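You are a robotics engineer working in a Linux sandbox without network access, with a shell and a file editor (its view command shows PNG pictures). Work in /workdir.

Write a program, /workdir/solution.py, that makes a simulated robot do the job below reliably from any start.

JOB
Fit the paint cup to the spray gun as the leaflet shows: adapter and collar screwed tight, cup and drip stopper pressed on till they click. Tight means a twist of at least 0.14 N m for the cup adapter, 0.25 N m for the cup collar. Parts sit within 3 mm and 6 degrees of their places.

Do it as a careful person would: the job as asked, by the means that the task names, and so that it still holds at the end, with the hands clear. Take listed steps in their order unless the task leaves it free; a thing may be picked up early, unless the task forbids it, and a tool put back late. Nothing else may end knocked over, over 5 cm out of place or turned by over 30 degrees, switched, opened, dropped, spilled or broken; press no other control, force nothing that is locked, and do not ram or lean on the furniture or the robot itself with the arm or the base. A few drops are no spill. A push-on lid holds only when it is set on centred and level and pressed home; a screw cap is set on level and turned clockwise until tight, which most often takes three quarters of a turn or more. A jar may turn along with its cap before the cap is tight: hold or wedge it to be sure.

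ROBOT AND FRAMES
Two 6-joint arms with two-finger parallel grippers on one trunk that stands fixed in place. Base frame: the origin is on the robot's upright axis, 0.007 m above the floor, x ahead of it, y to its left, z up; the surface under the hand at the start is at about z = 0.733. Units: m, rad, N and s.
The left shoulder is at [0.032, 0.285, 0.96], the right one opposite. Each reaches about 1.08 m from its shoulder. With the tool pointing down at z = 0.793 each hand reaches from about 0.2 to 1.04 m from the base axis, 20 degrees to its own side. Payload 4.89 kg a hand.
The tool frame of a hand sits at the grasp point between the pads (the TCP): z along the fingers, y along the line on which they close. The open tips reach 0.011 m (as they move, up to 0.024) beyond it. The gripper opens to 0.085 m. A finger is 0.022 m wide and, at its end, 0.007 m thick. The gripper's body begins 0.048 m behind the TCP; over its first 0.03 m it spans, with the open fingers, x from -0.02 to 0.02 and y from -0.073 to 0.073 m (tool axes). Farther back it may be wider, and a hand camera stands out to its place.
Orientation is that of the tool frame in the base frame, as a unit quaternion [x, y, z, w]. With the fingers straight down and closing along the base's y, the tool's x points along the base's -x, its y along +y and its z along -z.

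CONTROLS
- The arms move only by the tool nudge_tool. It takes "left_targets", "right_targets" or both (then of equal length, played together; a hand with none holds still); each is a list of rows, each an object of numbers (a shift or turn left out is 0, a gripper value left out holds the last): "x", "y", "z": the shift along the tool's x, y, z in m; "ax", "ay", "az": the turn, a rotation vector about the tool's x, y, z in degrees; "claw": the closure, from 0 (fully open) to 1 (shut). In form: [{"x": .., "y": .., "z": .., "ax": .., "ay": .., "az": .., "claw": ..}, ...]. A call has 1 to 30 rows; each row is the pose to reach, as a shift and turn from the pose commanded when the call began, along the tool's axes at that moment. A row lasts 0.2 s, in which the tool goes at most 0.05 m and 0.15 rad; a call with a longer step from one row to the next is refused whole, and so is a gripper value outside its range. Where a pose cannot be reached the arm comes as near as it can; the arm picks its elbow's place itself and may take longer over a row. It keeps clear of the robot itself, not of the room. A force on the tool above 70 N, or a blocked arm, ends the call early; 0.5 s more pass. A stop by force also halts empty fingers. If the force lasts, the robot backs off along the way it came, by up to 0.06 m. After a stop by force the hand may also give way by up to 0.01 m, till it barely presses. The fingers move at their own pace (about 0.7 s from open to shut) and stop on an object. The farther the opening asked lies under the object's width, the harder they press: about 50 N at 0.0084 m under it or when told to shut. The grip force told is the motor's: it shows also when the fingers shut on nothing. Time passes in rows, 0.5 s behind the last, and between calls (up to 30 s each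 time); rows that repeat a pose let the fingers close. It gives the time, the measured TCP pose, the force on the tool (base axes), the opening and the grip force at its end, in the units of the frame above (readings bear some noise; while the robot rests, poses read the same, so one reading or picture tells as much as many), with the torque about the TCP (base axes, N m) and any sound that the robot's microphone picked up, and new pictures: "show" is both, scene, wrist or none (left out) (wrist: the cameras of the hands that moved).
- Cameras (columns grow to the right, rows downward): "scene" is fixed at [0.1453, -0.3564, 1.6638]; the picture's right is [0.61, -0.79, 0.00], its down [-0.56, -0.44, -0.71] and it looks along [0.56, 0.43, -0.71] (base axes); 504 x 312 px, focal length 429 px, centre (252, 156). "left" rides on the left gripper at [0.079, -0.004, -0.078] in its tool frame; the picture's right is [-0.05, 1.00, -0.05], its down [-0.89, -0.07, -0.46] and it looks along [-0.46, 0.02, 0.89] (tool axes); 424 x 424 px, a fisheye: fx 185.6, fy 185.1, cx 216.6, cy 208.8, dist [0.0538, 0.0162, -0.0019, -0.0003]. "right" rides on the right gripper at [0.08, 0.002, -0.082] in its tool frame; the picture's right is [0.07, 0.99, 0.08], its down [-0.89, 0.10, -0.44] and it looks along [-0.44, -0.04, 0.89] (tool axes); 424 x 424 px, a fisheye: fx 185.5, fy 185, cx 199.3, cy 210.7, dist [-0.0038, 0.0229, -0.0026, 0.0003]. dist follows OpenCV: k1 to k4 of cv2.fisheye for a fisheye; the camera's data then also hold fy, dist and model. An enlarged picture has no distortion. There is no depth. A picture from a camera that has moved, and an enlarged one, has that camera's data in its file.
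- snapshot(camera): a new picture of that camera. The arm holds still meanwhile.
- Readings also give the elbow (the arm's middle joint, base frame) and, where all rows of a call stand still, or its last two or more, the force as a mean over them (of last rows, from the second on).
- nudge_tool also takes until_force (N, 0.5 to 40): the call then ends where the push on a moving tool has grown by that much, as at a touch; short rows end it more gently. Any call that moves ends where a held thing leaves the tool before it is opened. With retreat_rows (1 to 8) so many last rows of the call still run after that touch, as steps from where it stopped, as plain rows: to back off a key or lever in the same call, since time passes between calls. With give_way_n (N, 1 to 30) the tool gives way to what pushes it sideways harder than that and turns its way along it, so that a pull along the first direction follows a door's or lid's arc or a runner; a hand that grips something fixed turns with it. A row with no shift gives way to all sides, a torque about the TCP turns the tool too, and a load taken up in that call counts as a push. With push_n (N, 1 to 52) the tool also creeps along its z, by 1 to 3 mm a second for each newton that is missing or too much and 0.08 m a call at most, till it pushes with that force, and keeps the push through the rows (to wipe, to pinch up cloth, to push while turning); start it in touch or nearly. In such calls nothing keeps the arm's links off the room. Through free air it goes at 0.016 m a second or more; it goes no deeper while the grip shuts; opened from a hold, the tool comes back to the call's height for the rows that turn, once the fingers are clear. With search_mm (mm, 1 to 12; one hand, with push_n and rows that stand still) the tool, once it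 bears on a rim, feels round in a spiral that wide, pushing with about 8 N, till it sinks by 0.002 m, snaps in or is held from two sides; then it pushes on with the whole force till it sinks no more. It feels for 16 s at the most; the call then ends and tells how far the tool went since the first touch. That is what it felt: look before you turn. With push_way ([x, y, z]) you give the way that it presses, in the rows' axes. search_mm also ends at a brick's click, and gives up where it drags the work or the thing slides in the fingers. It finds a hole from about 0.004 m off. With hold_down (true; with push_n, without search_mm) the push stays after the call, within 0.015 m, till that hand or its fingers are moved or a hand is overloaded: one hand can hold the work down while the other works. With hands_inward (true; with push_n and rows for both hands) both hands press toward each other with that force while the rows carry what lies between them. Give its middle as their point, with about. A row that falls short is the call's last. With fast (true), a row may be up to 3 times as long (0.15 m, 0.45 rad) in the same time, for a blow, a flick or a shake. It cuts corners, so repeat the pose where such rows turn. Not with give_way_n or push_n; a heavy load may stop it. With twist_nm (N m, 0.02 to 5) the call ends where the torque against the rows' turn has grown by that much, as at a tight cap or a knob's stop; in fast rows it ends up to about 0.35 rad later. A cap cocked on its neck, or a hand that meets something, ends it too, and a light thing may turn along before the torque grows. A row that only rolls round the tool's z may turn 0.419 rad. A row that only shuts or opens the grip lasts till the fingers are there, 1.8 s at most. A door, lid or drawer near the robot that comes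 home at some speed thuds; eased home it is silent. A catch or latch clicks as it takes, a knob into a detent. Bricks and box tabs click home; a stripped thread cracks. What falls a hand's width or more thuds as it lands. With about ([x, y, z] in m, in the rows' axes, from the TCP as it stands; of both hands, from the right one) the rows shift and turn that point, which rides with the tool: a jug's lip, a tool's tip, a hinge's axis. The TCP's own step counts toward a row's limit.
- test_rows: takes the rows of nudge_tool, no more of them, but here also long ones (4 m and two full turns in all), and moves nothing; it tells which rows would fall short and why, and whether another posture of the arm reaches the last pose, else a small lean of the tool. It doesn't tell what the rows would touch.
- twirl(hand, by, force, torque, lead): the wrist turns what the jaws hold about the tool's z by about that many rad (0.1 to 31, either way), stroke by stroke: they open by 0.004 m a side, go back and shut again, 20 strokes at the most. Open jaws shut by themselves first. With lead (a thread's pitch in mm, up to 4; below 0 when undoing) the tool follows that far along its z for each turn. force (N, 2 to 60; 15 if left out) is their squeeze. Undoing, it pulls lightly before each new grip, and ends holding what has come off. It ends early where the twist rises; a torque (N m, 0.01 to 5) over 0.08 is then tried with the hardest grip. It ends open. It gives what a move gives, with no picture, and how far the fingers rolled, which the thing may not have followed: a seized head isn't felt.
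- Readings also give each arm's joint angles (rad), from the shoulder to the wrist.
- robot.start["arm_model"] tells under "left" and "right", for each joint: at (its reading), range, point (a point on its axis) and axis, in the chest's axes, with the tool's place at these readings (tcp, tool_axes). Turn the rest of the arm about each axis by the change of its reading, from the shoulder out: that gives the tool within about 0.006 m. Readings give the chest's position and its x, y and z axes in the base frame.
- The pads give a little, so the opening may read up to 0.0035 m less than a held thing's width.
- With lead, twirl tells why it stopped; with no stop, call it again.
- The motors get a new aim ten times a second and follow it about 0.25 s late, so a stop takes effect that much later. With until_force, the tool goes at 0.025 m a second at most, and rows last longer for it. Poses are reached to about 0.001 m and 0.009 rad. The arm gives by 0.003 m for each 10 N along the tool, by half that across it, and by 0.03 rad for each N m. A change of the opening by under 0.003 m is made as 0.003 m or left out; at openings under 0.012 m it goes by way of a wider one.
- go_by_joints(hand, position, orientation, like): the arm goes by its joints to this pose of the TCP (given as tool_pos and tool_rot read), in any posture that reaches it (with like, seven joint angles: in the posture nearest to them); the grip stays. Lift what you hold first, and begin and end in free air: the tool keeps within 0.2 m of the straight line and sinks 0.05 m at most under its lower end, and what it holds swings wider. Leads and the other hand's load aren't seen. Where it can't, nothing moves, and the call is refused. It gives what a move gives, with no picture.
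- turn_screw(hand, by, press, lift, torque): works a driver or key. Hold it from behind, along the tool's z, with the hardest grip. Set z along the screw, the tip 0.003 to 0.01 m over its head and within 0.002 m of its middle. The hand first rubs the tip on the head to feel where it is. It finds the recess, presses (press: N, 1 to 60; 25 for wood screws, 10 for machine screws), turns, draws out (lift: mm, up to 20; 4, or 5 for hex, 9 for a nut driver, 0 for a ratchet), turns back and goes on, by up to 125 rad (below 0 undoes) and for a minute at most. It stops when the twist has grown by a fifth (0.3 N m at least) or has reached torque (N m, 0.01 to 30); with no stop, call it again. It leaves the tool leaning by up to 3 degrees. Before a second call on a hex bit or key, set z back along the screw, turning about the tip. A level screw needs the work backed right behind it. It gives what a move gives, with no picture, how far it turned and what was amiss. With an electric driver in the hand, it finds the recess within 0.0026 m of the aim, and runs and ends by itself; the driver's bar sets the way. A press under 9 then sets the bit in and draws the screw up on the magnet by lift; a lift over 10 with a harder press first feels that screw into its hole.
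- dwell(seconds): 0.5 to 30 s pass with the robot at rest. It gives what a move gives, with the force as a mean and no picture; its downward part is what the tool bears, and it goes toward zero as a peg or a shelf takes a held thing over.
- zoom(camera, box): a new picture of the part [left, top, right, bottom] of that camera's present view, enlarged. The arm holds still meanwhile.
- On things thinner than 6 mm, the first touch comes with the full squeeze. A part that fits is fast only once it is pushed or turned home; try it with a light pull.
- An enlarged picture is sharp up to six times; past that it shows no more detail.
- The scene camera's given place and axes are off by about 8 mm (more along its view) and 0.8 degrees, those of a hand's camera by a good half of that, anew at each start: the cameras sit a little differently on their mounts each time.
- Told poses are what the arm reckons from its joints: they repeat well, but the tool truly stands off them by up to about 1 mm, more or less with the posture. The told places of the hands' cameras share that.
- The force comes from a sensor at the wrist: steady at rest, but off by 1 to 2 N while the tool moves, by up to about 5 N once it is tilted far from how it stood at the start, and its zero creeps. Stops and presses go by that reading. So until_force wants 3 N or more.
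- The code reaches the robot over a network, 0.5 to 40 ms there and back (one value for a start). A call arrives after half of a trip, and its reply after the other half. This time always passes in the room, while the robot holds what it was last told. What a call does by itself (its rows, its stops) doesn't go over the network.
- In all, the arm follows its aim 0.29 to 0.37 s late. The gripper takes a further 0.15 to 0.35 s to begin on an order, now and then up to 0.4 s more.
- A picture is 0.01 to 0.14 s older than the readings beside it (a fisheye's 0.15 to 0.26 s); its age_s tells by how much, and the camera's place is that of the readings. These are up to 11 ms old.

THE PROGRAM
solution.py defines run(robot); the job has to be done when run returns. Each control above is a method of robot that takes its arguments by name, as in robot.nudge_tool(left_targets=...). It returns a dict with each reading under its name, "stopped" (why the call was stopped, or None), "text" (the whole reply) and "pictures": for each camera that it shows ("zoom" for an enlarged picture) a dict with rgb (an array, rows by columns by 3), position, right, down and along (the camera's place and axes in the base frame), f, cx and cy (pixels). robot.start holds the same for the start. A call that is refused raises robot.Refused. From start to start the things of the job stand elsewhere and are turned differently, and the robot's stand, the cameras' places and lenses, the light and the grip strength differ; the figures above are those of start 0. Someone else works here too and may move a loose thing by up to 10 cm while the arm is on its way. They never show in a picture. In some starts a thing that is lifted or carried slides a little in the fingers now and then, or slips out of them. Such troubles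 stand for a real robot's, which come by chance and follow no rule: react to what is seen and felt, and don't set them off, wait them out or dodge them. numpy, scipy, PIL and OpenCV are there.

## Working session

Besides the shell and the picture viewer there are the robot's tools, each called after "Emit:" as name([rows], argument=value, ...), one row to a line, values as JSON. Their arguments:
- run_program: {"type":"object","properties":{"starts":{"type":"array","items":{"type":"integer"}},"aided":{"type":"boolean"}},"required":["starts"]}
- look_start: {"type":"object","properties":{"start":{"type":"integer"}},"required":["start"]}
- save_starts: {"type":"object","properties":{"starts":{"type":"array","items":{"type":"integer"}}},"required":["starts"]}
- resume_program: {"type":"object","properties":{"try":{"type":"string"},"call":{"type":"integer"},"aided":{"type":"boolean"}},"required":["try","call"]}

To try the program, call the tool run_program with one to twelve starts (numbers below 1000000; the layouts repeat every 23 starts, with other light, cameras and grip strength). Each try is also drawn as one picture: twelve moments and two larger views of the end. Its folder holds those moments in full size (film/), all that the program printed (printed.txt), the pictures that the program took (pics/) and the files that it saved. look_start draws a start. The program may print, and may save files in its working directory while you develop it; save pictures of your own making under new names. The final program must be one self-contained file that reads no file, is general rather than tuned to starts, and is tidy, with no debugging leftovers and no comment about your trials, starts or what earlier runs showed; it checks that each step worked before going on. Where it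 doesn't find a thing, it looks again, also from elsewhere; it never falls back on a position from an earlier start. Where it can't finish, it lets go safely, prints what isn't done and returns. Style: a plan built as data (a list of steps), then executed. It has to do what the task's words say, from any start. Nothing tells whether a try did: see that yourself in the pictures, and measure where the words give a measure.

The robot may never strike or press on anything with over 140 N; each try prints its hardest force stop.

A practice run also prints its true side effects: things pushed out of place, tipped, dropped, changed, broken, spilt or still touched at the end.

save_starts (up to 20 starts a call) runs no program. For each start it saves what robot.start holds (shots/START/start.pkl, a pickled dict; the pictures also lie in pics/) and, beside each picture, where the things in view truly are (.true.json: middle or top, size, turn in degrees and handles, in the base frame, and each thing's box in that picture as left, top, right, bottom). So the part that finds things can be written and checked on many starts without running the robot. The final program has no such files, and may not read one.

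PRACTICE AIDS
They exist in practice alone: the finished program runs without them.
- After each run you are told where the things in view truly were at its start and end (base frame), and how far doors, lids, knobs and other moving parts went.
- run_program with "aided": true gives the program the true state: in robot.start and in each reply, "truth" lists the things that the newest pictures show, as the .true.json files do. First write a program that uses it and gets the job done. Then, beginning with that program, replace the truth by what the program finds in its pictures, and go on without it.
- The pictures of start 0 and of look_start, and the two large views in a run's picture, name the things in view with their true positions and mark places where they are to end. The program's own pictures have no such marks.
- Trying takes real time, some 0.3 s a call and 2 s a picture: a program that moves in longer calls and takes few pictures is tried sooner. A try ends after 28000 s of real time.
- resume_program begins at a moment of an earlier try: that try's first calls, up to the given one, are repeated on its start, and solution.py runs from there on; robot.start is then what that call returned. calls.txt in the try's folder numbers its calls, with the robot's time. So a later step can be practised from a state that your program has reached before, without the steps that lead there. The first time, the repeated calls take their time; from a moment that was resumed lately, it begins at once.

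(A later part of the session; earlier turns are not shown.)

```bash
cd /workdir && ls && ls runs | tail -30 && wc -l dev/*.py
```

```text
__pycache__
build.sh
dev
dev_030
dev_031
ed.py
mkexp.sh
mkres.py
mont.py
old
pics
runs
shots
show.py
solution.py
start0
tmp
vw.py
vz.py
034_start27
034_start29
034_start32
034_start35
034_start38
034_start41
034_start46
034_start48
034_start53
034_start56
cell_start0
cell_start1
cell_start10
cell_start11
cell_start12
cell_start13
cell_start14
cell_start15
cell_start16
cell_start17
cell_start18
cell_start19
cell_start2
cell_start3
cell_start4
cell_start5
cell_start6
cell_start7
cell_start8
cell_start9
   162 dev/a_geom.py
   287 dev/b_view.py
    64 dev/base.py
   267 dev/c_parts.py
   183 dev/d_hand.py
    92 dev/e_room.py
   203 dev/f_find.py
   187 dev/g_cell.py
   185 dev/h_plan.py
   363 dev/i_job.py
    85 dev/off.py
    60 dev/x_collect.py
    49 dev/x_exp.py
    59 dev/x_log.py
  2246 total
```

```bash
cd /workdir && for s in 29 38 53; do echo == $s; grep -v -E 'rival|perch|twist|stroke|trimmed' runs/034_start$s/log.txt | grep -E 'route|DROP|heard|PRINT|step|slip|fallen' | cut -c1-260 | head -40; done
```

```text
== 29
 150.3 c82 v45    route [0.2, 0.2] [0.0288 0.0386] [78 -2  9] [81  3 11] [83 11 24] [85 19 21]
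 153.6 c83 v45   ! heard: thud, thud, thud
 153.6 c83 v45 DROP inlet strainer 6 15 <strainer [847.5 169.1 918.3] ax [0.006 0.002 1.   ] x1.050>
 153.6 c83 v45 PRINT Setback: something has fallen
 192.0 c105 v53    route [0.2, 0.2] [0.0202 0.0263] [80  2  8] [80  2 11] [73  5 12] [69  7  9]
 219.4 c121 v58    route [0.2, 0.2] [0.0175 0.0378] [68  7  8] [68  7 11] [82 13 24] [84 20 21]
 251.0 c136 v63 PRINT Setback: the cup adapter is no longer where it was
 296.2 c160 v73    route [0.2, 0.2] [0.0152 0.0196] [67 38  8] [67 38 11] [84 22 23] [85 19 20]
 300.5 c161 v73 DROP cup adapter 13 15 <adapter [850.7 187.2 915.5] ax [-0.    -0.001  1.   ] x1.056>
 302.1 c162 v73 PRINT Setback: dropped for the test
 530.6 c295 v80    route [0.2, 0.2] [0.0277 0.0319] [71 30  9] [71 30 11] [81 28 27] [84 18 24]
 570.0 c317 v84   ! heard: snap
 607.2 c334 v89    route [0.2, 0.2] [0.0186 0.0316] [92  4  9] [97 -2 22] [78 27 38] [85 19 29]
 608.9 c335 v89   ! heard: thud
 608.9 c335 v89 PRINT Setback: the right hand did not get there: stopped in row 5 (right hand): the held thing left the tool
 661.1 c357 v95    route [0.2, 0.2] [0.0292 0.0313] [99  2  9] [99  2 11] [88 16 32] [85 19 29]
 703.7 c378 v101    route [0.2, 0.2] [0.0243 0.0396] [ 75 -16   8] [82 -3 11] [85 15 34] [85 19 31]
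 737.5 c395 v107    route [0.2, 0.2] [0.0108 0.0099] [70 17  7] [70 17 16] [80 17 37] [85 19 29]
 741.9 c396 v107   ! heard: thud
 741.9 c396 v107 PRINT Setback: the left hand did not get there: stopped in row 11 (left hand): the held thing left the tool
 743.2 c397 v107   ! heard: thud
 852.8 c449 v135    route [0.04, 0.2] [0.0174 0.0623] [79 24 18] [81 32 32] [73 19 55] [75 10 39]
 868.0 c453 v137 PRINT Setback: the cup collar is not to be found
 949.9 c492 v159    route [0.04, 0.2] [0.0255 0.0309] [79 24 16] [81 41 27] [79 18 49] [82 18 38]
 964.1 c496 v161 PRINT Setback: the cup collar is not to be found
 996.3 c508 v167    route [0.025, 0.025] [0.0376 0.0374] [82 28 16] [60 24 26] [60 15 28] [80  6 15]
1114.6 c557 v193 PRINT Setback: the cup collar is not to be found
1228.9 c608 v221 PRINT Setback: the cup collar is not to be found
1315.5 c651 v245 PRINT Setback: the cup collar is not to be found
1335.1 c659 v249    route [0.04, 0.2] [0.0374 0.0321] [83 29 14] [84 37 21] [75 21 16] [78 12 15]
1439.5 c706 v275 PRINT Setback: the cup collar is not to be found
1451.0 c710 v277    route [0.025, 0.025] [0.0386 0.0313] [77 23 35] [75 39 52] [66 28 17] [77 19 15]
1464.2 c714 v279    route [0.025, 0.025] [0.0278 0.0254] [80 24 16] [52 36 11] [62  9 29] [80  8 18]
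1576.8 c762 v305 PRINT Setback: the cup collar is not to be found
1655.9 c801 v327    route [0.04, 0.2] [-0.0126  0.0643] [86 11 24] [87 13 34] [70 25 42] [73 23 39]
1667.8 c805 v329 PRINT Setback: the cup collar is not to be found
1676.1 c806 v329 PRINT Not done: set the collar on the cup; screw the collar tight; set the drip stopper into the lid; press the drip stopper in till it clicks
== 38
 127.8 c80 v45    route [0.2, 0.2] [0.0166 0.0377] [88 18  9] [91 22 19] [86 21 33] [85 10 21]
 185.9 c104 v51    route [0.2, 0.2] [0.0148 0.021 ] [ 80 -10   7] [82 -5 13] [84  6 25] [85 10 20]
 414.0 c248 v58    route [0.2, 0.2] [0.0253 0.0331] [72  0  9] [72  0 13] [85  3 29] [84 11 23]
 440.0 c263 v60   ! heard: snap
 465.8 c276 v65    route [0.2, 0.2] [0.0252 0.0327] [64 13  9] [71 12 11] [75 11 31] [85 10 28]
 518.9 c299 v71    route [0.2, 0.2] [0.0229 0.0413] [73 -8  8] [82 11 35] [85 10 29]
 522.6 c300 v71   ! heard: thud, thud
 522.6 c300 v71 DROP cup lid 8 14 <lid [847.4 104.1 993. ] ax [-0.01  0.    1.  ] x0.978>
 522.6 c300 v71 PRINT Setback: something has fallen
 626.8 c352 v97 PRINT Setback: the cup lid is not to be found
 710.4 c393 v119 PRINT Setback: the cup lid is not to be found
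 797.3 c437 v143 PRINT Setback: the cup lid is not to be found
 914.5 c491 v173 PRINT Setback: the cup lid is not to be found
1023.9 c538 v199 PRINT Setback: the cup lid is not to be found
1155.2 c595 v229 PRINT Setback: the cup lid is not to be found
1271.2 c647 v257 PRINT Setback: the cup lid is not to be found
1355.4 c687 v279 PRINT Setback: the cup lid is not to be found
1364.5 c688 v279 PRINT Not done: put the lid on; set the collar on the cup; screw the collar tight; set the drip stopper into the lid; press the drip stopper in till it clicks
== 53
 141.9 c81 v45    route [0.2, 0.2] [0.031  0.0376] [78  6  9] [78  6 11] [81  2 25] [85 -4 22]
 166.4 c94 v50 PRINT Setback: the cup adapter is no longer where it was
 232.7 c122 v60    route [0.2, 0.2] [0.0161 0.018 ] [65  1  8] [64  0 12] [83 -5 27] [85 -4 21]
 442.8 c239 v67    route [0.2, 0.2] [0.0305 0.031 ] [77 25  9] [89 11 11] [88 -1 27] [84 -4 24]
 476.1 c260 v69   ! heard: snap
 510.9 c275 v74    route [0.2, 0.2] [0.0281 0.03  ] [74 -4  9] [74 -4 11] [74 -4 33] [86 -4 30]
 513.0 c276 v74   ! heard: thud
 513.0 c276 v74 PRINT Setback: the right hand did not get there: stopped in row 7 (right hand): the held thing left the tool
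 553.3 c293 v80    route [0.2, 0.2] [0.0298 0.0294] [75 -2  9] [75 -2 11] [75 -2 33] [86 -4 30]
 594.3 c312 v86    route [0.2, 0.2] [0.0252 0.0389] [ 90 -25   9] [ 90 -25  11] [88 -8 35] [86 -4 32]
 596.5 c313 v86 DROP cup lid 0 15 <lid [ 910.6 -162.6  933.7] ax [ 0.    -0.003  1.   ] x1.089>
 598.1 c314 v86 PRINT Setback: dropped for the test
 633.7 c334 v94    route [0.2, 0.2] [0.0224 0.0387] [ 89 -20   9] [ 90 -28   9] [85 -6 40] [85 -4 32]
 666.8 c351 v100    route [0.2, 0.2] [0.013  0.0088] [ 73 -14   7] [ 73 -14  16] [82 -9 38] [86 -4 30]
 886.4 c445 v107    route [0.04, 0.2] [0.0133 0.0266] [98 -2  8] [102  10  26] [65 10 18] [65  1  9]
 889.1 c446 v107   ! heard: thud
 889.1 c446 v107 DROP drip stopper 0 37 <stopper [1014.9   89.   982.6] ax [0.966 0.228 0.121] x1.088>
 889.1 c446 v107 PRINT Setback: something has fallen
 949.5 c486 v127 PRINT Setback: the drip stopper is not to be found
1003.3 c519 v145 PRINT Setback: the drip stopper is not to be found
1064.7 c555 v165 PRINT Setback: the drip stopper is not to be found
1126.5 c590 v185 PRINT Setback: the drip stopper is not to be found
1176.9 c620 v203 PRINT Setback: the drip stopper is not to be found
1235.7 c654 v223 PRINT Setback: the drip stopper is not to be found
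1295.8 c688 v243 PRINT Setback: the drip stopper is not to be found
1346.3 c718 v261 PRINT Setback: the drip stopper is not to be found
1354.4 c719 v261 PRINT Not done: set the drip stopper into the lid; press the drip stopper in till it clicks
```

```bash
cd /workdir && cat dev/d_hand.py dev/e_room.py tmp/drop.py
```

```text
# ---------------------------------------------------------------- the hands

SIGHT = unit([-0.25, 0, 1])  # in the tool frame
OPEN = 0.0853
COMPLIANCE = np.array([0.15, 0.15, 0.45]) * MM  # of an arm, for each newton along the base's axes
OPENINGS = ((0.0, 0.0127, 0.0343, 0.0591, OPEN), (1.0, 0.85, 0.6, 0.3, 0.0))  # gaps, and the closures that give them


@functools.lru_cache
def hand_balls(gap):
    """Balls (x, y, z, radius) that cover the gripper and its camera, in the tool frame."""
    tip, face = tip_reach(gap) / MM, gap / 2 / MM
    finger = [(x, face + 4, tip - back, 4) for x in (-7, 0, 7) for back in (4, 11)]
    finger += [(x, face + 7, tip - back, 7) for x in (-4, 4) for back in (18, 27, 36)]
    finger += [(0, face + 12, tip - 45, 13), (0, face + 24, tip - 50, 12), (0, face / 2 + 44, tip / 2 - 67, 12)]
    finger += [(x, y, z, 10) for x in (-10, 10) for y, z in ((face * 0.7 + 9, tip * 0.7 - 54), (face * 0.4 + 11, -57))]
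    finger += [(0, 63, -84, 13), (0, 22, -76, 23), (-42, 20, -99, 24)]
    middle = [(0, 0, -68, 21), (81, 0, -98, 25), (55, 0, -113, 14)] + [(0, 0, z, 41) for z in (-115, -143, -172, -200)]
    return np.r_[finger, np.array(finger) * [1, -1, 1, 1], middle] * MM


def apart(a, b):
    """The least distance between two sets of balls."""
    return (cdist(a[:, :3], b[:, :3]) - a[:, 3:] - b[:, 3]).min()


class Hand:
    """One arm with its gripper and camera."""

    def __init__(self, robot, name):
        self.robot, self.name, self.reply = robot, name, robot.start
        self.arm = Arm(robot.start, name)
        self.camera = Camera(robot.start["pictures"][name], self.pose)
        self.parking = frame(attitude(math.pi, 0), self.arm.base + [0.36, 0.13 * self.arm.side, 0.16])
        self.aim = self.pose  # the pose last commanded, from which the rows of a call count
        self.idle_force = self.force  # what the sensor read when the tool last stood in free air
        self.clicked = False
        self.load = None  # the body that it holds, in the tool frame
        self.inlet = None  # the top of the gun's inlet, as this arm reckons it

    def reading(self, name):
        return np.array(self.reply[f"{self.name}_{name}"])

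    @property
    def pose(self):
        return frame(Rotation.from_quat(self.reading("tool_rot")).as_matrix(), self.reading("tool_pos"))

    @property
    def joints(self):
        return np.delete(self.reading("joint angles"), 2)

    @property
    def gap(self):
        return float(self.reading("finger_gap"))

    @property
    def force(self):
        return self.reading("mean force" if f"{self.name}_mean force" in self.reply else "ft_force")

    @property
    def held(self):
        return self.load.moved(self.pose)

    @property
    def give(self):
        """How far the force on the tool has pushed it off its aim."""
        return (self.force - self.idle_force) * COMPLIANCE

    def play(self, poses, gap=None, **options):
        """One call through the poses. Tells whether one of the stops asked for ended it."""
        back, rows = inverse(self.aim), []
        for pose in poses:
            step = back @ pose
            values = (*step[:3, 3], *np.degrees(turn_between(np.eye(4), step)))
            rows.append({key: round(float(v), 6) for key, v in zip(("x", "y", "z", "ax", "ay", "az"), values)})
            if gap is not None:
                rows[-1]["claw"] = float(np.interp(gap, *OPENINGS))
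        self.reply = self.robot.nudge_tool(**{f"{self.name}_targets": rows}, **options)
        note_reply(self)  #DBG
        heard = "".join(line for line in self.reply["text"].splitlines() if "heard" in line)
        self.clicked |= "snap" in heard or "click" in heard
        stopped = self.reply["stopped"] or ""
        if "out of reach" in self.reply["text"]:
            stopped = "out of reach"
        if not stopped:
            self.aim = poses[-1]
        elif "on the row's line" in stopped:
            way = unit((poses[-1] - self.aim)[:3, 3])
            self.aim = shifted(self.aim, way * (way @ (self.pose - self.aim)[:3, 3]))
        else:
            self.aim = self.pose
        expected = "asked" in stopped or "search_mm" in options or ("held thing" in stopped and not self.load)
        if stopped and not expected:
            raise Setback(f"the {self.name} hand did not get there: {stopped.split(';')[0]}")
        if self.load and "thud" in heard:
            raise Setback("something has fallen")
        return bool(stopped)

    def follow(self, poses, gap=None):
        """Move through free air. There the tool comes to rest at its aim, to within the arm's smallest step."""
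        poses = straight(self.aim, poses[0], 0.048, 0.14) + poses[1:] + poses[-1:]
        for first in range(0, len(poses), 30):
            if self.play(poses[first:first + 30], gap):  # the fingers have left something that they touched
                nearest = np.argmin([np.linalg.norm(pose - self.pose) for pose in poses])
                return self.follow(poses[nearest:], gap)
        if norm((self.pose - self.aim)[:3, 3]) > MM:
            self.play([self.aim] * 2)
        self.idle_force = self.force
        miss, twist = (self.pose - self.aim)[:3, 3], turn_between(self.aim, self.pose)
        self.aim = shifted(self.aim @ frame(rotation(twist - twist.clip(-0.005, 0.005))),
                           miss - miss.clip(-0.4 * MM, 0.4 * MM))
        if norm(miss) > 1.2 * MM: note('    trimmed', miss / MM, twist)  #DBG

    def move(self, pose, step=0.02, gap=None):
        self.follow(straight(self.aim, pose, step), gap)

    def feel(self, pose, force=4.0, step=0.005):
        """Move toward a pose until the tool touches something. Tells whether it did."""
        step = max(step, norm((pose - self.aim)[:3, 3]) / 29)
        return self.play(straight(self.aim, pose, step), until_force=force)

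    def search(self):
        """Push lightly down and feel round until the held part sinks or is held from two sides."""
        self.play([self.aim] * 2, push_n=9, search_mm=5, push_way=[float(v) for v in -self.aim[2, :3]])
        note('    searched', self.reply["stopped"], self.force - self.idle_force)  #DBG
        self.reply = self.robot.dwell(seconds=0.5)  # the force now, not its mean over the search
        self.aim = shifted(self.pose, -self.give)
        note('    after', self.force - self.idle_force)  #DBG

    def set_gap(self, gap):
        self.play([self.aim] * 2, gap)

    def bear_down(self, push):
        """Lower the aim until something clicks, or the tool pushes straight down with that force."""
        height = self.pose[2, 3]
        for _ in range(16):
            miss = self.give - push * UP * COMPLIANCE
            if self.clicked or miss[2] > -0.7 * MM or self.pose[2, 3] < height - 5 * MM:
                break
            self.play([shifted(self.aim, miss.clip(-3 * MM, 3 * MM))] * 2)
            note('    bear', self.force - self.idle_force, (self.pose[2, 3] - height) / MM, (self.aim - self.pose)[:3, 3] / MM)  #DBG

    def ease_off(self):
        """Give way until the tool barely presses."""
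        for _ in range(4):
            if norm(self.force - self.idle_force) > 3.5:
                self.play([shifted(self.aim, 0.8 * self.give)] * 2)

    def twist(self, centre, count=4):
        """The torque on the tool about an upright axis, which counts positive against a clockwise turn."""
        torques = []
        for _ in range(count):
            self.reply = self.robot.dwell(seconds=0.5)
            torques.append((self.reading("torque") + np.cross(self.pose[:3, 3] - centre, self.reading("ft_force")))[2])
        note('    twist', np.mean(torques), np.std(torques), self.force)  #DBG
        return np.mean(torques)

    def look(self, point, radius):
        box = self.camera.box(apply(inverse(self.pose), point), radius)
        picture = self.robot.zoom(camera=self.name, box=box)["pictures"]["zoom"]
        return View(picture, self.camera, self.gap, norm(point - picture["position"]))

    def aimed(self, point, axes, distance):
        """The pose with these axes that has the point before the camera, clear of the fingers."""
        return frame(axes, point - axes @ (self.camera.mount[:3, 3] + distance * SIGHT))

    def sweep(self, a, b):
        """The tool's poses, a row apart, as the joints turn evenly from a to b; a row more keeps corners sharp."""
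        coarse = [self.arm.chain(q)[0] for q in np.linspace(a, b, 9)]
        pace = max(max(norm(p[:3, 3] - q[:3, 3]) / 0.04, norm(turn_between(p, q)) / 0.125)
                   for p, q in zip(coarse, coarse[1:]))
        return [self.arm.chain(q)[0] for q in (*np.linspace(a, b, math.ceil(8 * pace) + 1)[1:], b)]

    def balls(self, q, gap):
        """Balls (x, y, z, radius) that cover the hand and the arm; the forearm's come last."""
        tool, (elbow, first, second, wrist) = self.arm.chain(q)
        own = hand_balls(round(gap, 3))
        centres = [wrist, second, (wrist + second) / 2, (first + second) / 2, elbow + second - first,
                   *np.linspace(elbow, first, 7)]
        radii = [0.068, 0.068, 0.045, 0.045, 0.08, 0.075, 0.06, 0.05, 0.05, 0.05, 0.05, 0.06]
        return np.c_[np.r_[apply(tool, own[:, :3]), centres], np.r_[own[:, 3], radii]]


HOVER = 0.05 * UP
SNUG = 2.5 * MM  # the clearance that a hand is given where there is a choice


class Space:
    """The room left to one hand by the bench, the things on it and the other arm."""

    def __init__(self, hand, other_balls, bench, points):
        self.hand, self.other_balls, self.bench, self.things = hand, other_balls, bench, cKDTree(points)

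    def clearance(self, q, gap, carried=None):
        """How near the arm, with any points carried by its tool, comes to anything. Finger tips may skim the bench."""
        balls = self.hand.balls(q, gap)
        if (balls[:, 2] - 1.2 * balls[:, 3]).min() < self.bench or apart(balls[:-12], balls[-7:]) < 0.01:
            return -1.0
        if carried is not None:
            balls = np.r_[balls, np.insert(apply(self.hand.arm.chain(q)[0], carried), 3, 3 * MM, axis=1)]
        near = self.things.query(balls[:, :3], distance_upper_bound=0.12)[0] - balls[:, 3]
        return min(near.min(), apart(balls, self.other_balls) + 0.003)

    def room_for(self, poses, gap):
        """The least clearance along poses that follow one another; negative if the arm cannot go that way."""
        room, before = math.inf, None
        for pose in poses:
            q = self.hand.arm.joints(pose)
            if room < 0 or q is None or (before is not None and abs(q - before).max() > 1):
                return -1.0
            room, before = min(room, self.clearance(q, gap)), q
        return room

    def strain(self, pose, gap, retreat=HOVER, least=SNUG):
        """How awkward a pose and the straight way to it are for the arm; infinite if they cannot be had."""
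        room = self.room_for((shifted(pose, retreat * share) for share in (0, 0.3, 0.6, 1)), gap)
        if room < least:
            return math.inf
        q = self.hand.arm.joints(pose)
        return (5 * MM / (room + SNUG - least)) ** 2 + (0.12 / (self.hand.arm.slack(q) + 0.06)) ** 2 + 0.04 * abs(q[5])

    def detours(self, start, goal, wide):
        """Lists of stops between two sets of joint angles. A load goes no higher than need be, but ends from above."""
        arm = self.hand.arm
        first, last = (arm.chain(q)[0][:3, 3] for q in (start, goal))

        def short_of_goal(distance, height):
            pose = arm.chain(goal + min(distance / (norm((last - first)[:2]) + MM), 1) * (start - goal))[0]
            return arm.joints(shifted(pose, (height - pose[2, 3]) * UP))

        if self.hand.load:
            heights = np.maximum([first[2], last[2] + 0.03], self.bench + 0.107)
            for lift, *distances in itertools.product((0, 0.025, 0.05), (0.16, 0.22, 1), (0.04, 0.08, 0.13)):
                yield list(map(short_of_goal, distances, heights + lift))
        else:
            yield []
        for lift in (0.08, 0.16, 0.3, 0.5) if wide else (0.08, 0.16):
            for up in np.array([[0, -lift, 0, -lift, 0, 0], [0, -2 * lift, 2 * lift, 0, 0, 0]]):
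                yield from ([goal + up], [start + up], [start + up, goal + up])
            yield [short_of_goal(distance, max(first[2], last[2]) + lift / 2) for distance in (1, 0)]
        for scale in np.linspace(0.2, 1.2, 300) if wide else np.linspace(0.2, 0.4, 30):
            change = scale * np.random.normal([0, -0.3, 0.1, -0.1, 0, 0], 0.25, (2, 6))
            yield [start + change[0], goal + change[1]]

    def route(self, goal, gap):
        """Joint angles by which the arm gets to a goal, keeping further off everything as it leaves its ends."""
        arm, start = self.hand.arm, self.hand.joints
        carried = self.hand.load and self.hand.load.surface(8)

        def leeway(q):
            return min(self.clearance(q, gap, carried), arm.chain(q)[0][2, 3] - self.bench - 0.06)

        def is_free(a, b, growth):
            steps = np.linspace(a, b, 2 + int(norm((b - a) * [1, 1, 0.7, 0.4, 0.3, 0.12]) / 0.015))
            return all(leeway(q) >= min(0.025, *(rooms - 0.003 + norm(q - [start, goal]) * growth))
                       for stride in (7, 1) for q in steps[stride // 2::stride])

        rooms = np.array([leeway(start), leeway(goal)])
        for *growth, wide in ((0.2, 0.2, False), (0.04, 0.2, False), (0.06, 0.06, False), (0.025, 0.025, True)):
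            for stops in self.detours(start, goal, wide):
                way = [start, *stops, goal]
                if (all(q is not None and arm.slack(q) >= 0 for q in stops)
                        and all(is_free(a, b, growth) for a, b in zip(way, way[1:]))):
                    if self.hand.load or growth[0] < .1: note('   route', growth, rooms, *[((arm.chain(q)[0][:3, 3] - self.bench * UP) * 100).round().astype(int) for q in way])  #DBG
                    return way
        raise Setback(f"no free way for the {self.hand.name} arm")

    def travel(self, pose, gap=None):
        hand, goal = self.hand, self.hand.arm.joints(pose)
        if goal is None:
            raise Setback(f"a pose is beyond the {hand.name} arm's reach")
        way = self.route(goal, max(hand.gap, gap or 0))
        hand.follow([row for a, b in zip(way, way[1:]) for row in hand.sweep(a, b)] + [pose], gap)

# stress test: open the fingers somewhere on the way, once for some of the parts
_follow=Hand.follow; _dropped=set(); _rng=[]
def _dropping(self,poses,gap=None):
    if not _rng: _rng.append(np.random.default_rng(int(abs(self.pose[0,3])*1e6)+SEED))
    if self.load and self.load.shape not in _dropped and sys._getframe(1).f_code.co_name=='travel':
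        _dropped.add(self.load.shape)
        if _rng[0].random()<SHARE:
            k=int(len(poses)*_rng[0].random()**2); _nt=self.robot.nudge_tool; n=[0]; shape=self.load.shape
            class R:
                def nudge_tool(s,**kw):
                    rows=kw[self.name+'_targets']
                    for r in rows:
                        if n[0]>=k: r['claw']=float(np.interp(self.load.width+0.006,*OPENINGS))
                        n[0]+=1
                    return _nt(**kw)
            robot,self.robot=self.robot,R()
            try: _follow(self,poses[:k+6],gap)
            finally: self.robot=robot; note('DROP',shape.name,k,len(poses),self.held)
            self.set_gap(0.0); raise Setback('dropped for the test')
    return _follow(self,poses,gap)
Hand.follow=_dropping; SHARE=0.2; SEED=3
```

```bash
cd /workdir && cat dev/i_job.py
```

```text
# ---------------------------------------------------------------- handling the parts

FIRM, HARD = 5 * MM, 10 * MM  # how far under a part's width the fingers are driven


def open_round(hand, body):
    hand.set_gap(body.width + LEEWAY)


def holds(hand, body):
    return -4 * MM < hand.gap - body.width < 2 * MM


def close_on(hand, body, squeeze):
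    hand.set_gap(max(body.width - squeeze, 0))
    if not holds(hand, body):
        note('   gap', hand.gap, body.width)  #DBG
        raise Setback(f"the fingers did not close on the {body.shape.name}")


def close_view(hand, body):
    return [hand.look(body.middle, body.extent + 0.014)]


def still_there(hand, body):
    seen, support = fit(body, close_view(hand, body), freedoms(2 * MM * ALONG_BENCH, [0.05 * UP], 0.01))
    note('  there', support, (seen.middle - body.middle) / MM, truth_of(hand, seen))  #DBG
    if support < 0.2 or norm(seen.middle - body.middle) > 4 * MM:
        raise Setback(f"the {body.shape.name} is no longer where it was")
    return replace(seen, size=body.size)


def pick_up(cell, hand, body, pose):
    cell.travel(hand, shifted(pose, HOVER), body.width + LEEWAY)
    seen = still_there(hand, body)
    pose = shifted(pose, (seen.middle - body.middle) * [1, 1, 0])
    if hand.feel(pose):
        note('  touched', (hand.pose - pose)[:3, 3] / MM)  #DBG
        if hand.pose[2, 3] > pose[2, 3] + 2 * MM:
            tips = [(0, side * (hand.gap / 2 + 4 * MM), tip_reach(hand.gap)) for side in (-1, 1)]
            cell.clutter = np.r_[cell.clutter, apply(hand.pose, tips)]
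            raise Setback(f"the fingers met something over the {body.shape.name}")
        hand.move(shifted(hand.aim, (tip_reach(body.width) - tip_reach(hand.gap) + MM) * UP))
    load = still_there(hand, seen).moved(inverse(hand.pose))
    if body.grip.high:
        close_on(hand, body, HARD)
        hand.load = replace(load, foot=load.foot * [1, 0, 1], axis=unit(load.axis * [1, 0, 1]))  # the pads centre it
    else:
        hand.set_gap(0)
        hand.load = replace(load, makeshift=Grip(max(hand.gap / MM, 6) / body.size))
    del cell.loose[body.shape]
    hand.move(shifted(hand.aim, HOVER), 0.012)
    check_grip(hand)


def check_grip(hand):
    if not holds(hand, hand.load):
        raise Setback(f"the {hand.load.shape.name} has slipped out of the fingers")


def look_at_load(hand):
    """See whether the part has slid in the fingers, and if so, where to."""
    check_grip(hand)
    x, y, z = hand.pose[:3, :3].T
    held = hand.held
    views, free = close_view(hand, held), freedoms([MM * x, 0.3 * MM * y, MM * z], [0.05 * y], 0.005)
    fits = [fit(held, views, free)]
    if fits[0][1] < 0.7:
        slides = [3.5 * MM * (i * x + j * z) for i in range(-3, 4) for j in range(-1, 4)]
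        fits += [fit(replace(held, foot=held.foot + slide), views, free) for slide in slides if slide[2] < 2 * MM]
    seen, support = max(fits, key=lambda result: result[1] - 10 * norm(result[0].middle - held.middle))
    note('  load', support, (seen.foot - held.foot) / MM, angle(seen.axis, held.axis) / DEG, fits[0][1], 'prior', truth_of(hand, held), 'seen', truth_of(hand, seen))  #DBG
    if support > 0.35 and max(norm(seen.foot - held.foot), norm(seen.top - held.top)) > 1.5 * MM:
        hand.load = replace(seen, size=held.size).moved(inverse(hand.pose))


def aligned(pose, load, target):
    """The pose, changed by as little as puts the held part on the target."""
    held = load.moved(pose)
    turn = unit(np.cross(held.axis, target.axis)) * angle(held.axis, target.axis)
    return shifted(turned(pose, turn, held.foot), target.foot - held.foot)


def let_go(cell, hand):
    hand.ease_off()
    body, hand.load = hand.held, None
    cell.loose[body.shape] = body
    open_round(hand, body)
    hand.move(shifted(hand.aim, HOVER), 0.012)


def put_down(cell, hand, pose, place):
    cell.travel(hand, shifted(pose, HOVER))
    look_at_load(hand)
    pose = aligned(pose, hand.load, place)
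    hand.move(shifted(pose, HOVER / 2))
    hand.feel(shifted(pose, -20 * MM * UP))
    let_go(cell, hand)


def lower_onto(cell, hand, pose, seat):
    """Lower the held part into its seat, feeling round for the way in wherever it lands on a rim."""
    def proud():
        check_grip(hand)
        note('  at', (hand.held.foot - seat.foot) / MM, 'proud', (hand.held.foot - seat.foot)[2] / MM)  #DBG
        return (hand.held.foot - seat.foot)[2]

    cell.travel(hand, shifted(pose, HOVER))
    hand.clicked = cell.other(hand).clicked = False
    for _ in range(3):
        look_at_load(hand)
        pose = aligned(pose, hand.load, seat)
        hand.move(shifted(pose, 0.6 * HOVER))
        deep = shifted(pose, -8 * MM * UP)
        if hand.feel(deep, step=0.003):
            if proud() > 1.5 * MM:  # it may only have brushed a rim
                hand.feel(deep, step=0.003)
            before, now = math.inf, proud()
            while 1.5 * MM < now < before - 1.5 * MM:
                hand.search()
                before, now = now, proud()
            if now < 2.5 * MM:
                return
        hand.move(shifted(pose, 0.6 * HOVER), 0.01)
    raise Setback(f"the {seat.shape.name} does not go into its seat")


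def sits(body, seat):
    if body is None:
        return False
    off = body.middle - seat.middle
    note('  seat', off / MM, angle(body.axis, UP) / DEG, truth_of(0, seat))  #DBG
    return max(norm(off[:2]), off[2]) < 3 * MM and angle(body.axis, seat.axis) < 5 * DEG


def check_seat(cell, hand, seat):
    """See that a part sits in its seat: from where the hand is, and if in doubt from two more sides."""
    if not (sits(recognise_fitted(seat, close_view(hand, seat)), seat) or sits(cell.examine(seat), seat)):
        raise Setback(f"the {seat.shape.name} does not sit in its place")


def check_beneath(cell, shape):
    """See that a part which is not yet fastened has not been knocked out of its seat."""
    if not sits(cell.examine(cell.fitted[shape]), cell.fitted[shape]):
        cell.loose[shape] = cell.fitted.pop(shape)
        raise Setback(f"the {shape.name} is no longer in its seat")


def run_down(hand, body, stroke, limit):
    """Turn a part clockwise, stroke by stroke, until it resists. Gives the angle turned."""
    total, press = 0.0, -2.5 * MM * UP
    while total < 7 * 2 * math.pi:
        close_on(hand, body, FIRM)
        hand.play([shifted(stroke[0], press)])
        stopped = hand.play([shifted(pose, press) for pose in stroke[1:]], twist_nm=limit)
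        turn = norm(turn_between(stroke[0], hand.pose))
        total += turn
        note('  stroke', stopped, total / DEG, hand.reading("torque")[2], hand.force, (hand.pose - stroke[0])[2, 3] / MM)  #DBG
        open_round(hand, body)
        hand.play(stroke[:round(turn / NOTCH) + 1:2][::-1] + stroke[:1], fast=True)
        if stopped:
            return total
    raise Setback(f"the {body.shape.name} does not get tight")


def tighten(hand, body, stroke, twist):
    """Turn on in small steps until the twist is measured. Tells whether it was."""
    zero = hand.twist(body.foot, 2)
    close_on(hand, body, HARD)
    felt = 0.0
    for turn in np.arange(2.5, 36, 2.5) * DEG:
        hand.play([turned(stroke[0], -turn * UP, body.foot)])
        if (felt := hand.twist(body.foot) - zero) >= twist:
            break
    open_round(hand, body)
    note('  tighten', felt, turn / DEG, 'zero after', hand.twist(body.foot, 2) - zero)  #DBG
    hand.move(stroke[0])
    return felt >= twist


# ---------------------------------------------------------------- the steps

def look_round(cell, _):
    cell.survey()
    gun = find_gun(cell.views, cell.grid(0.005), cell.size)
    if gun is None:
        raise Setback("the gun is not to be found")
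    views = [view for view in cell.views if view.share_shown(plane_grid(gun[:3, 3], (0.025, 0.025), 0.01)) > 0.99]
    gun[:3, 3] = find_inlet(views, gun[:3, 3], cell.size)[0].top
    cell.gun, cell.size = gun, np.clip((gun[2, 3] - cell.bench) / (GUN_HEIGHT * MM), 0.85, 1.15)
    cell.gun_points = gun_points(gun, cell.bench, cell.size)
    cell.map_bench()
    for hand in cell.hands[::-1]:
        cell.measure_inlet(hand, gun[:3, 3])
    gun[:3, 3] = cell.nearer(gun[:3, 3]).inlet
    cell.size = (gun[2, 3] - cell.bench) / (GUN_HEIGHT * MM)
    cell.gun_points = gun_points(gun, cell.bench, cell.size)
    note('size', cell.size, 'bench', cell.bench)  #DBG


def set_on(cell, step):
    seat = cell.seat(step.part, step.height)
    for _ in range(4):
        body = cell.locate(seat)
        if sits(body, seat):
            break
        if cell.setbacks and step.beneath and not cell.is_over_inlet(body):
            check_beneath(cell, step.beneath)
        hand, body, pick, place, target = plan_carry(cell, body, seat)
        pick_up(cell, hand, body, pick)
        if target is seat:
            seat = cell.seat(step.part, step.height, hand)
            lower_onto(cell, hand, place, seat)
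            let_go(cell, hand)
            check_seat(cell, hand, seat)
            break
        put_down(cell, hand, place, target)
    else:
        raise Setback(f"no grasp brings the {step.part.name} to the gun")
    del cell.loose[step.part]
    cell.fitted[step.part] = seat


def press_home(cell, step):
    if cell.clicked:
        return
    body = cell.seat(step.part, step.height)
    gap = max(2 * step.part.outline[-1][0] * cell.size - 8.5, 2) * MM
    hand, pose = plan_press(cell, body, gap)
    seat = cell.seat(step.part, step.height, hand)
    pose = shifted(pose, seat.foot - body.foot)
    cell.travel(hand, shifted(pose, HOVER / 2), gap)
    if not hand.feel(shifted(pose, -6 * MM * UP), step=0.003):
        raise Setback(f"the {step.part.name} is not under the fingers")
    note('  touch', (hand.pose - pose)[:3, 3] / MM)  #DBG
    hand.bear_down(52)
    hand.move(shifted(pose, HOVER / 2), 0.006)
    cell.face(hand, seat.middle, 180, -20, 0.2)
    if not cell.clicked:
        raise Setback(f"the {step.part.name} did not click")
    check_seat(cell, hand, seat)


def screw_tight(cell, step):
    body = cell.seat(step.part, step.height + 3)  # half way down its thread
    steadied = cell.fitted.get(step.steadied)
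    hand, stroke, hold = plan_screwing(cell, body, steadied)
    stroke = [shifted(pose, hand.inlet - cell.gun[:3, 3]) for pose in stroke]
    seat, helper = cell.seat(step.part, step.height, hand), cell.other(hand)
    if steadied:
        cell.travel(helper, hold @ frame(origin=-0.06 * UP), steadied.width + 2 * LEEWAY)
        if helper.feel(hold, 8):
            raise Setback(f"the fingers met something beside the {step.steadied.name}")
        helper.set_gap(steadied.width - 2 * HARD)  # at full stretch the tips stop short of the widest place
        note('  hold', helper.gap / MM, steadied.width / MM, helper.force)  #DBG
        if helper.gap < steadied.width - 1.6 * HARD:
            raise Setback(f"the fingers did not close on the {step.steadied.name}")
    else:
        cell.park(helper)
    cell.space(hand).travel(shifted(stroke[0], HOVER * 0.7), body.width + LEEWAY)
    if hand.feel(stroke[0]):
        raise Setback(f"the fingers met something over the {step.part.name}")
    tight = False
    for _ in range(8):
        run_down(hand, seat, stroke, 0.9 * step.twist)
        if tight := tighten(hand, seat, stroke, 1.3 * step.twist + 0.035):
            break
    hand.move(shifted(stroke[0], HOVER * 0.7), 0.012)
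    if steadied:
        helper.set_gap(steadied.width + 2 * LEEWAY)
        helper.move(hold @ frame(origin=-0.06 * UP))
    if not tight:
        raise Setback(f"the {step.part.name} does not get tight")
    check_seat(cell, hand, seat)


@dataclass(frozen=True)
class Step:
    text: str
    act: object
    part: Shape = None
    height: float = 0.0  # of the part's foot over the inlet's top once the step is done, in mm at nominal size
    twist: float = 0.0  # N m
    steadied: Shape = None  # the part that the other hand keeps from turning
    beneath: Shape = None  # the part under this one, if that still lies loose in its seat


PLAN = [
    Step("find the gun and the parts", look_round),
    Step("put the strainer into the inlet", set_on, STRAINER, -10.3),
    Step("set the adapter on the inlet", set_on, ADAPTER, -6.3, beneath=STRAINER),
    Step("screw the adapter tight", screw_tight, ADAPTER, -11.0, twist=0.14),
    Step("set the cup on the adapter", set_on, CUP, 5.8),
    Step("press the cup on till it clicks", press_home, CUP, 5.0),
    Step("put the sieve into the cup", set_on, SIEVE, 66.0),
    Step("put the lid on", set_on, LID, 81.8, beneath=SIEVE),
    Step("set the collar on the cup", set_on, COLLAR, 75.9, beneath=LID),
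    Step("screw the collar tight", screw_tight, COLLAR, 69.3, twist=0.25, steadied=CUP),
    Step("set the drip stopper into the lid", set_on, STOPPER, 105.8),
    Step("press the drip stopper in till it clicks", press_home, STOPPER, 104.2),
]
TRIES = 9


def draw_back(cell, hand):
    """Raise the hand, or draw it back along its fingers: whichever the arm can do, and gives it more room."""
    space, back = cell.space(hand), -0.06 * hand.aim[:3, 2]
    poses = [shifted(hand.aim, shift) for shift in (HOVER, (HOVER + back) / 2, back, 0 * UP)]
    poses = [pose for pose in poses if hand.arm.joints(pose) is not None][:1 if hand.load else 3]
    if poses:
        hand.move(max(poses, key=lambda pose: min(space.room_for([pose], hand.gap), 4 * MM)), 0.012)


def recover(cell, hand):
    """After a setback, lay down what the hand holds, or open it, and draw it back."""
    if hand.load and not holds(hand, hand.load):
        cell.loose[hand.load.shape], hand.load = hand.held, None
    if hand.load:
        draw_back(cell, hand)
        space = cell.space(hand, alone=True)
        options = [(*best_place(cell, space, hand.load, place), extra, place)
                   for extra, place in resting_places(cell, hand.load.shape)]
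        _, pose, _, place = min(options, key=lambda option: option[0] + option[2])
        put_down(cell, hand, pose, place)
    elif cell.space(hand).clearance(hand.joints, hand.gap) < 0.02 or hand.pose[2, 3] < cell.bench + 0.08:
        hand.ease_off()
        hand.set_gap(hand.gap + LEEWAY)
        draw_back(cell, hand)


def run(robot):
    cell = Cell(robot)

    def works(act, subject):
        try:
            act(cell, subject)
        except (Setback, robot.Refused, ValueError, cv2.error) as trouble:  # the last two: a useless picture
            if not isinstance(trouble, Setback): note(traceback.format_exc())  #DBG
            print(f"Setback: {trouble}")
            return False
        return True

    parts, done, furthest = [step.part for step in PLAN], 0, 0
    while done < len(PLAN) and cell.setbacks < TRIES:
        step = PLAN[done]
        note('STEP', step.text)  #DBG
        if works(step.act, step):
            done += 1
            if done > furthest and step.part not in parts[done:]:
                furthest, cell.setbacks = done, 0
            continue
        cell.setbacks += 1
        for hand in cell.hands:
            any(works(recover, hand) for _ in range(2))
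        if step.part in cell.fitted:  # go back, and see first whether it is still in its place
            cell.loose[step.part] = cell.fitted.pop(step.part)
        done = parts.index(step.part and PARTS[len(cell.fitted)])
    for hand in cell.hands:
        works(Cell.park, hand)
    left = "; ".join(step.text for step in PLAN[done:])
    print(f"Not done: {left}" if left else "Done: the cup is fitted.")
```

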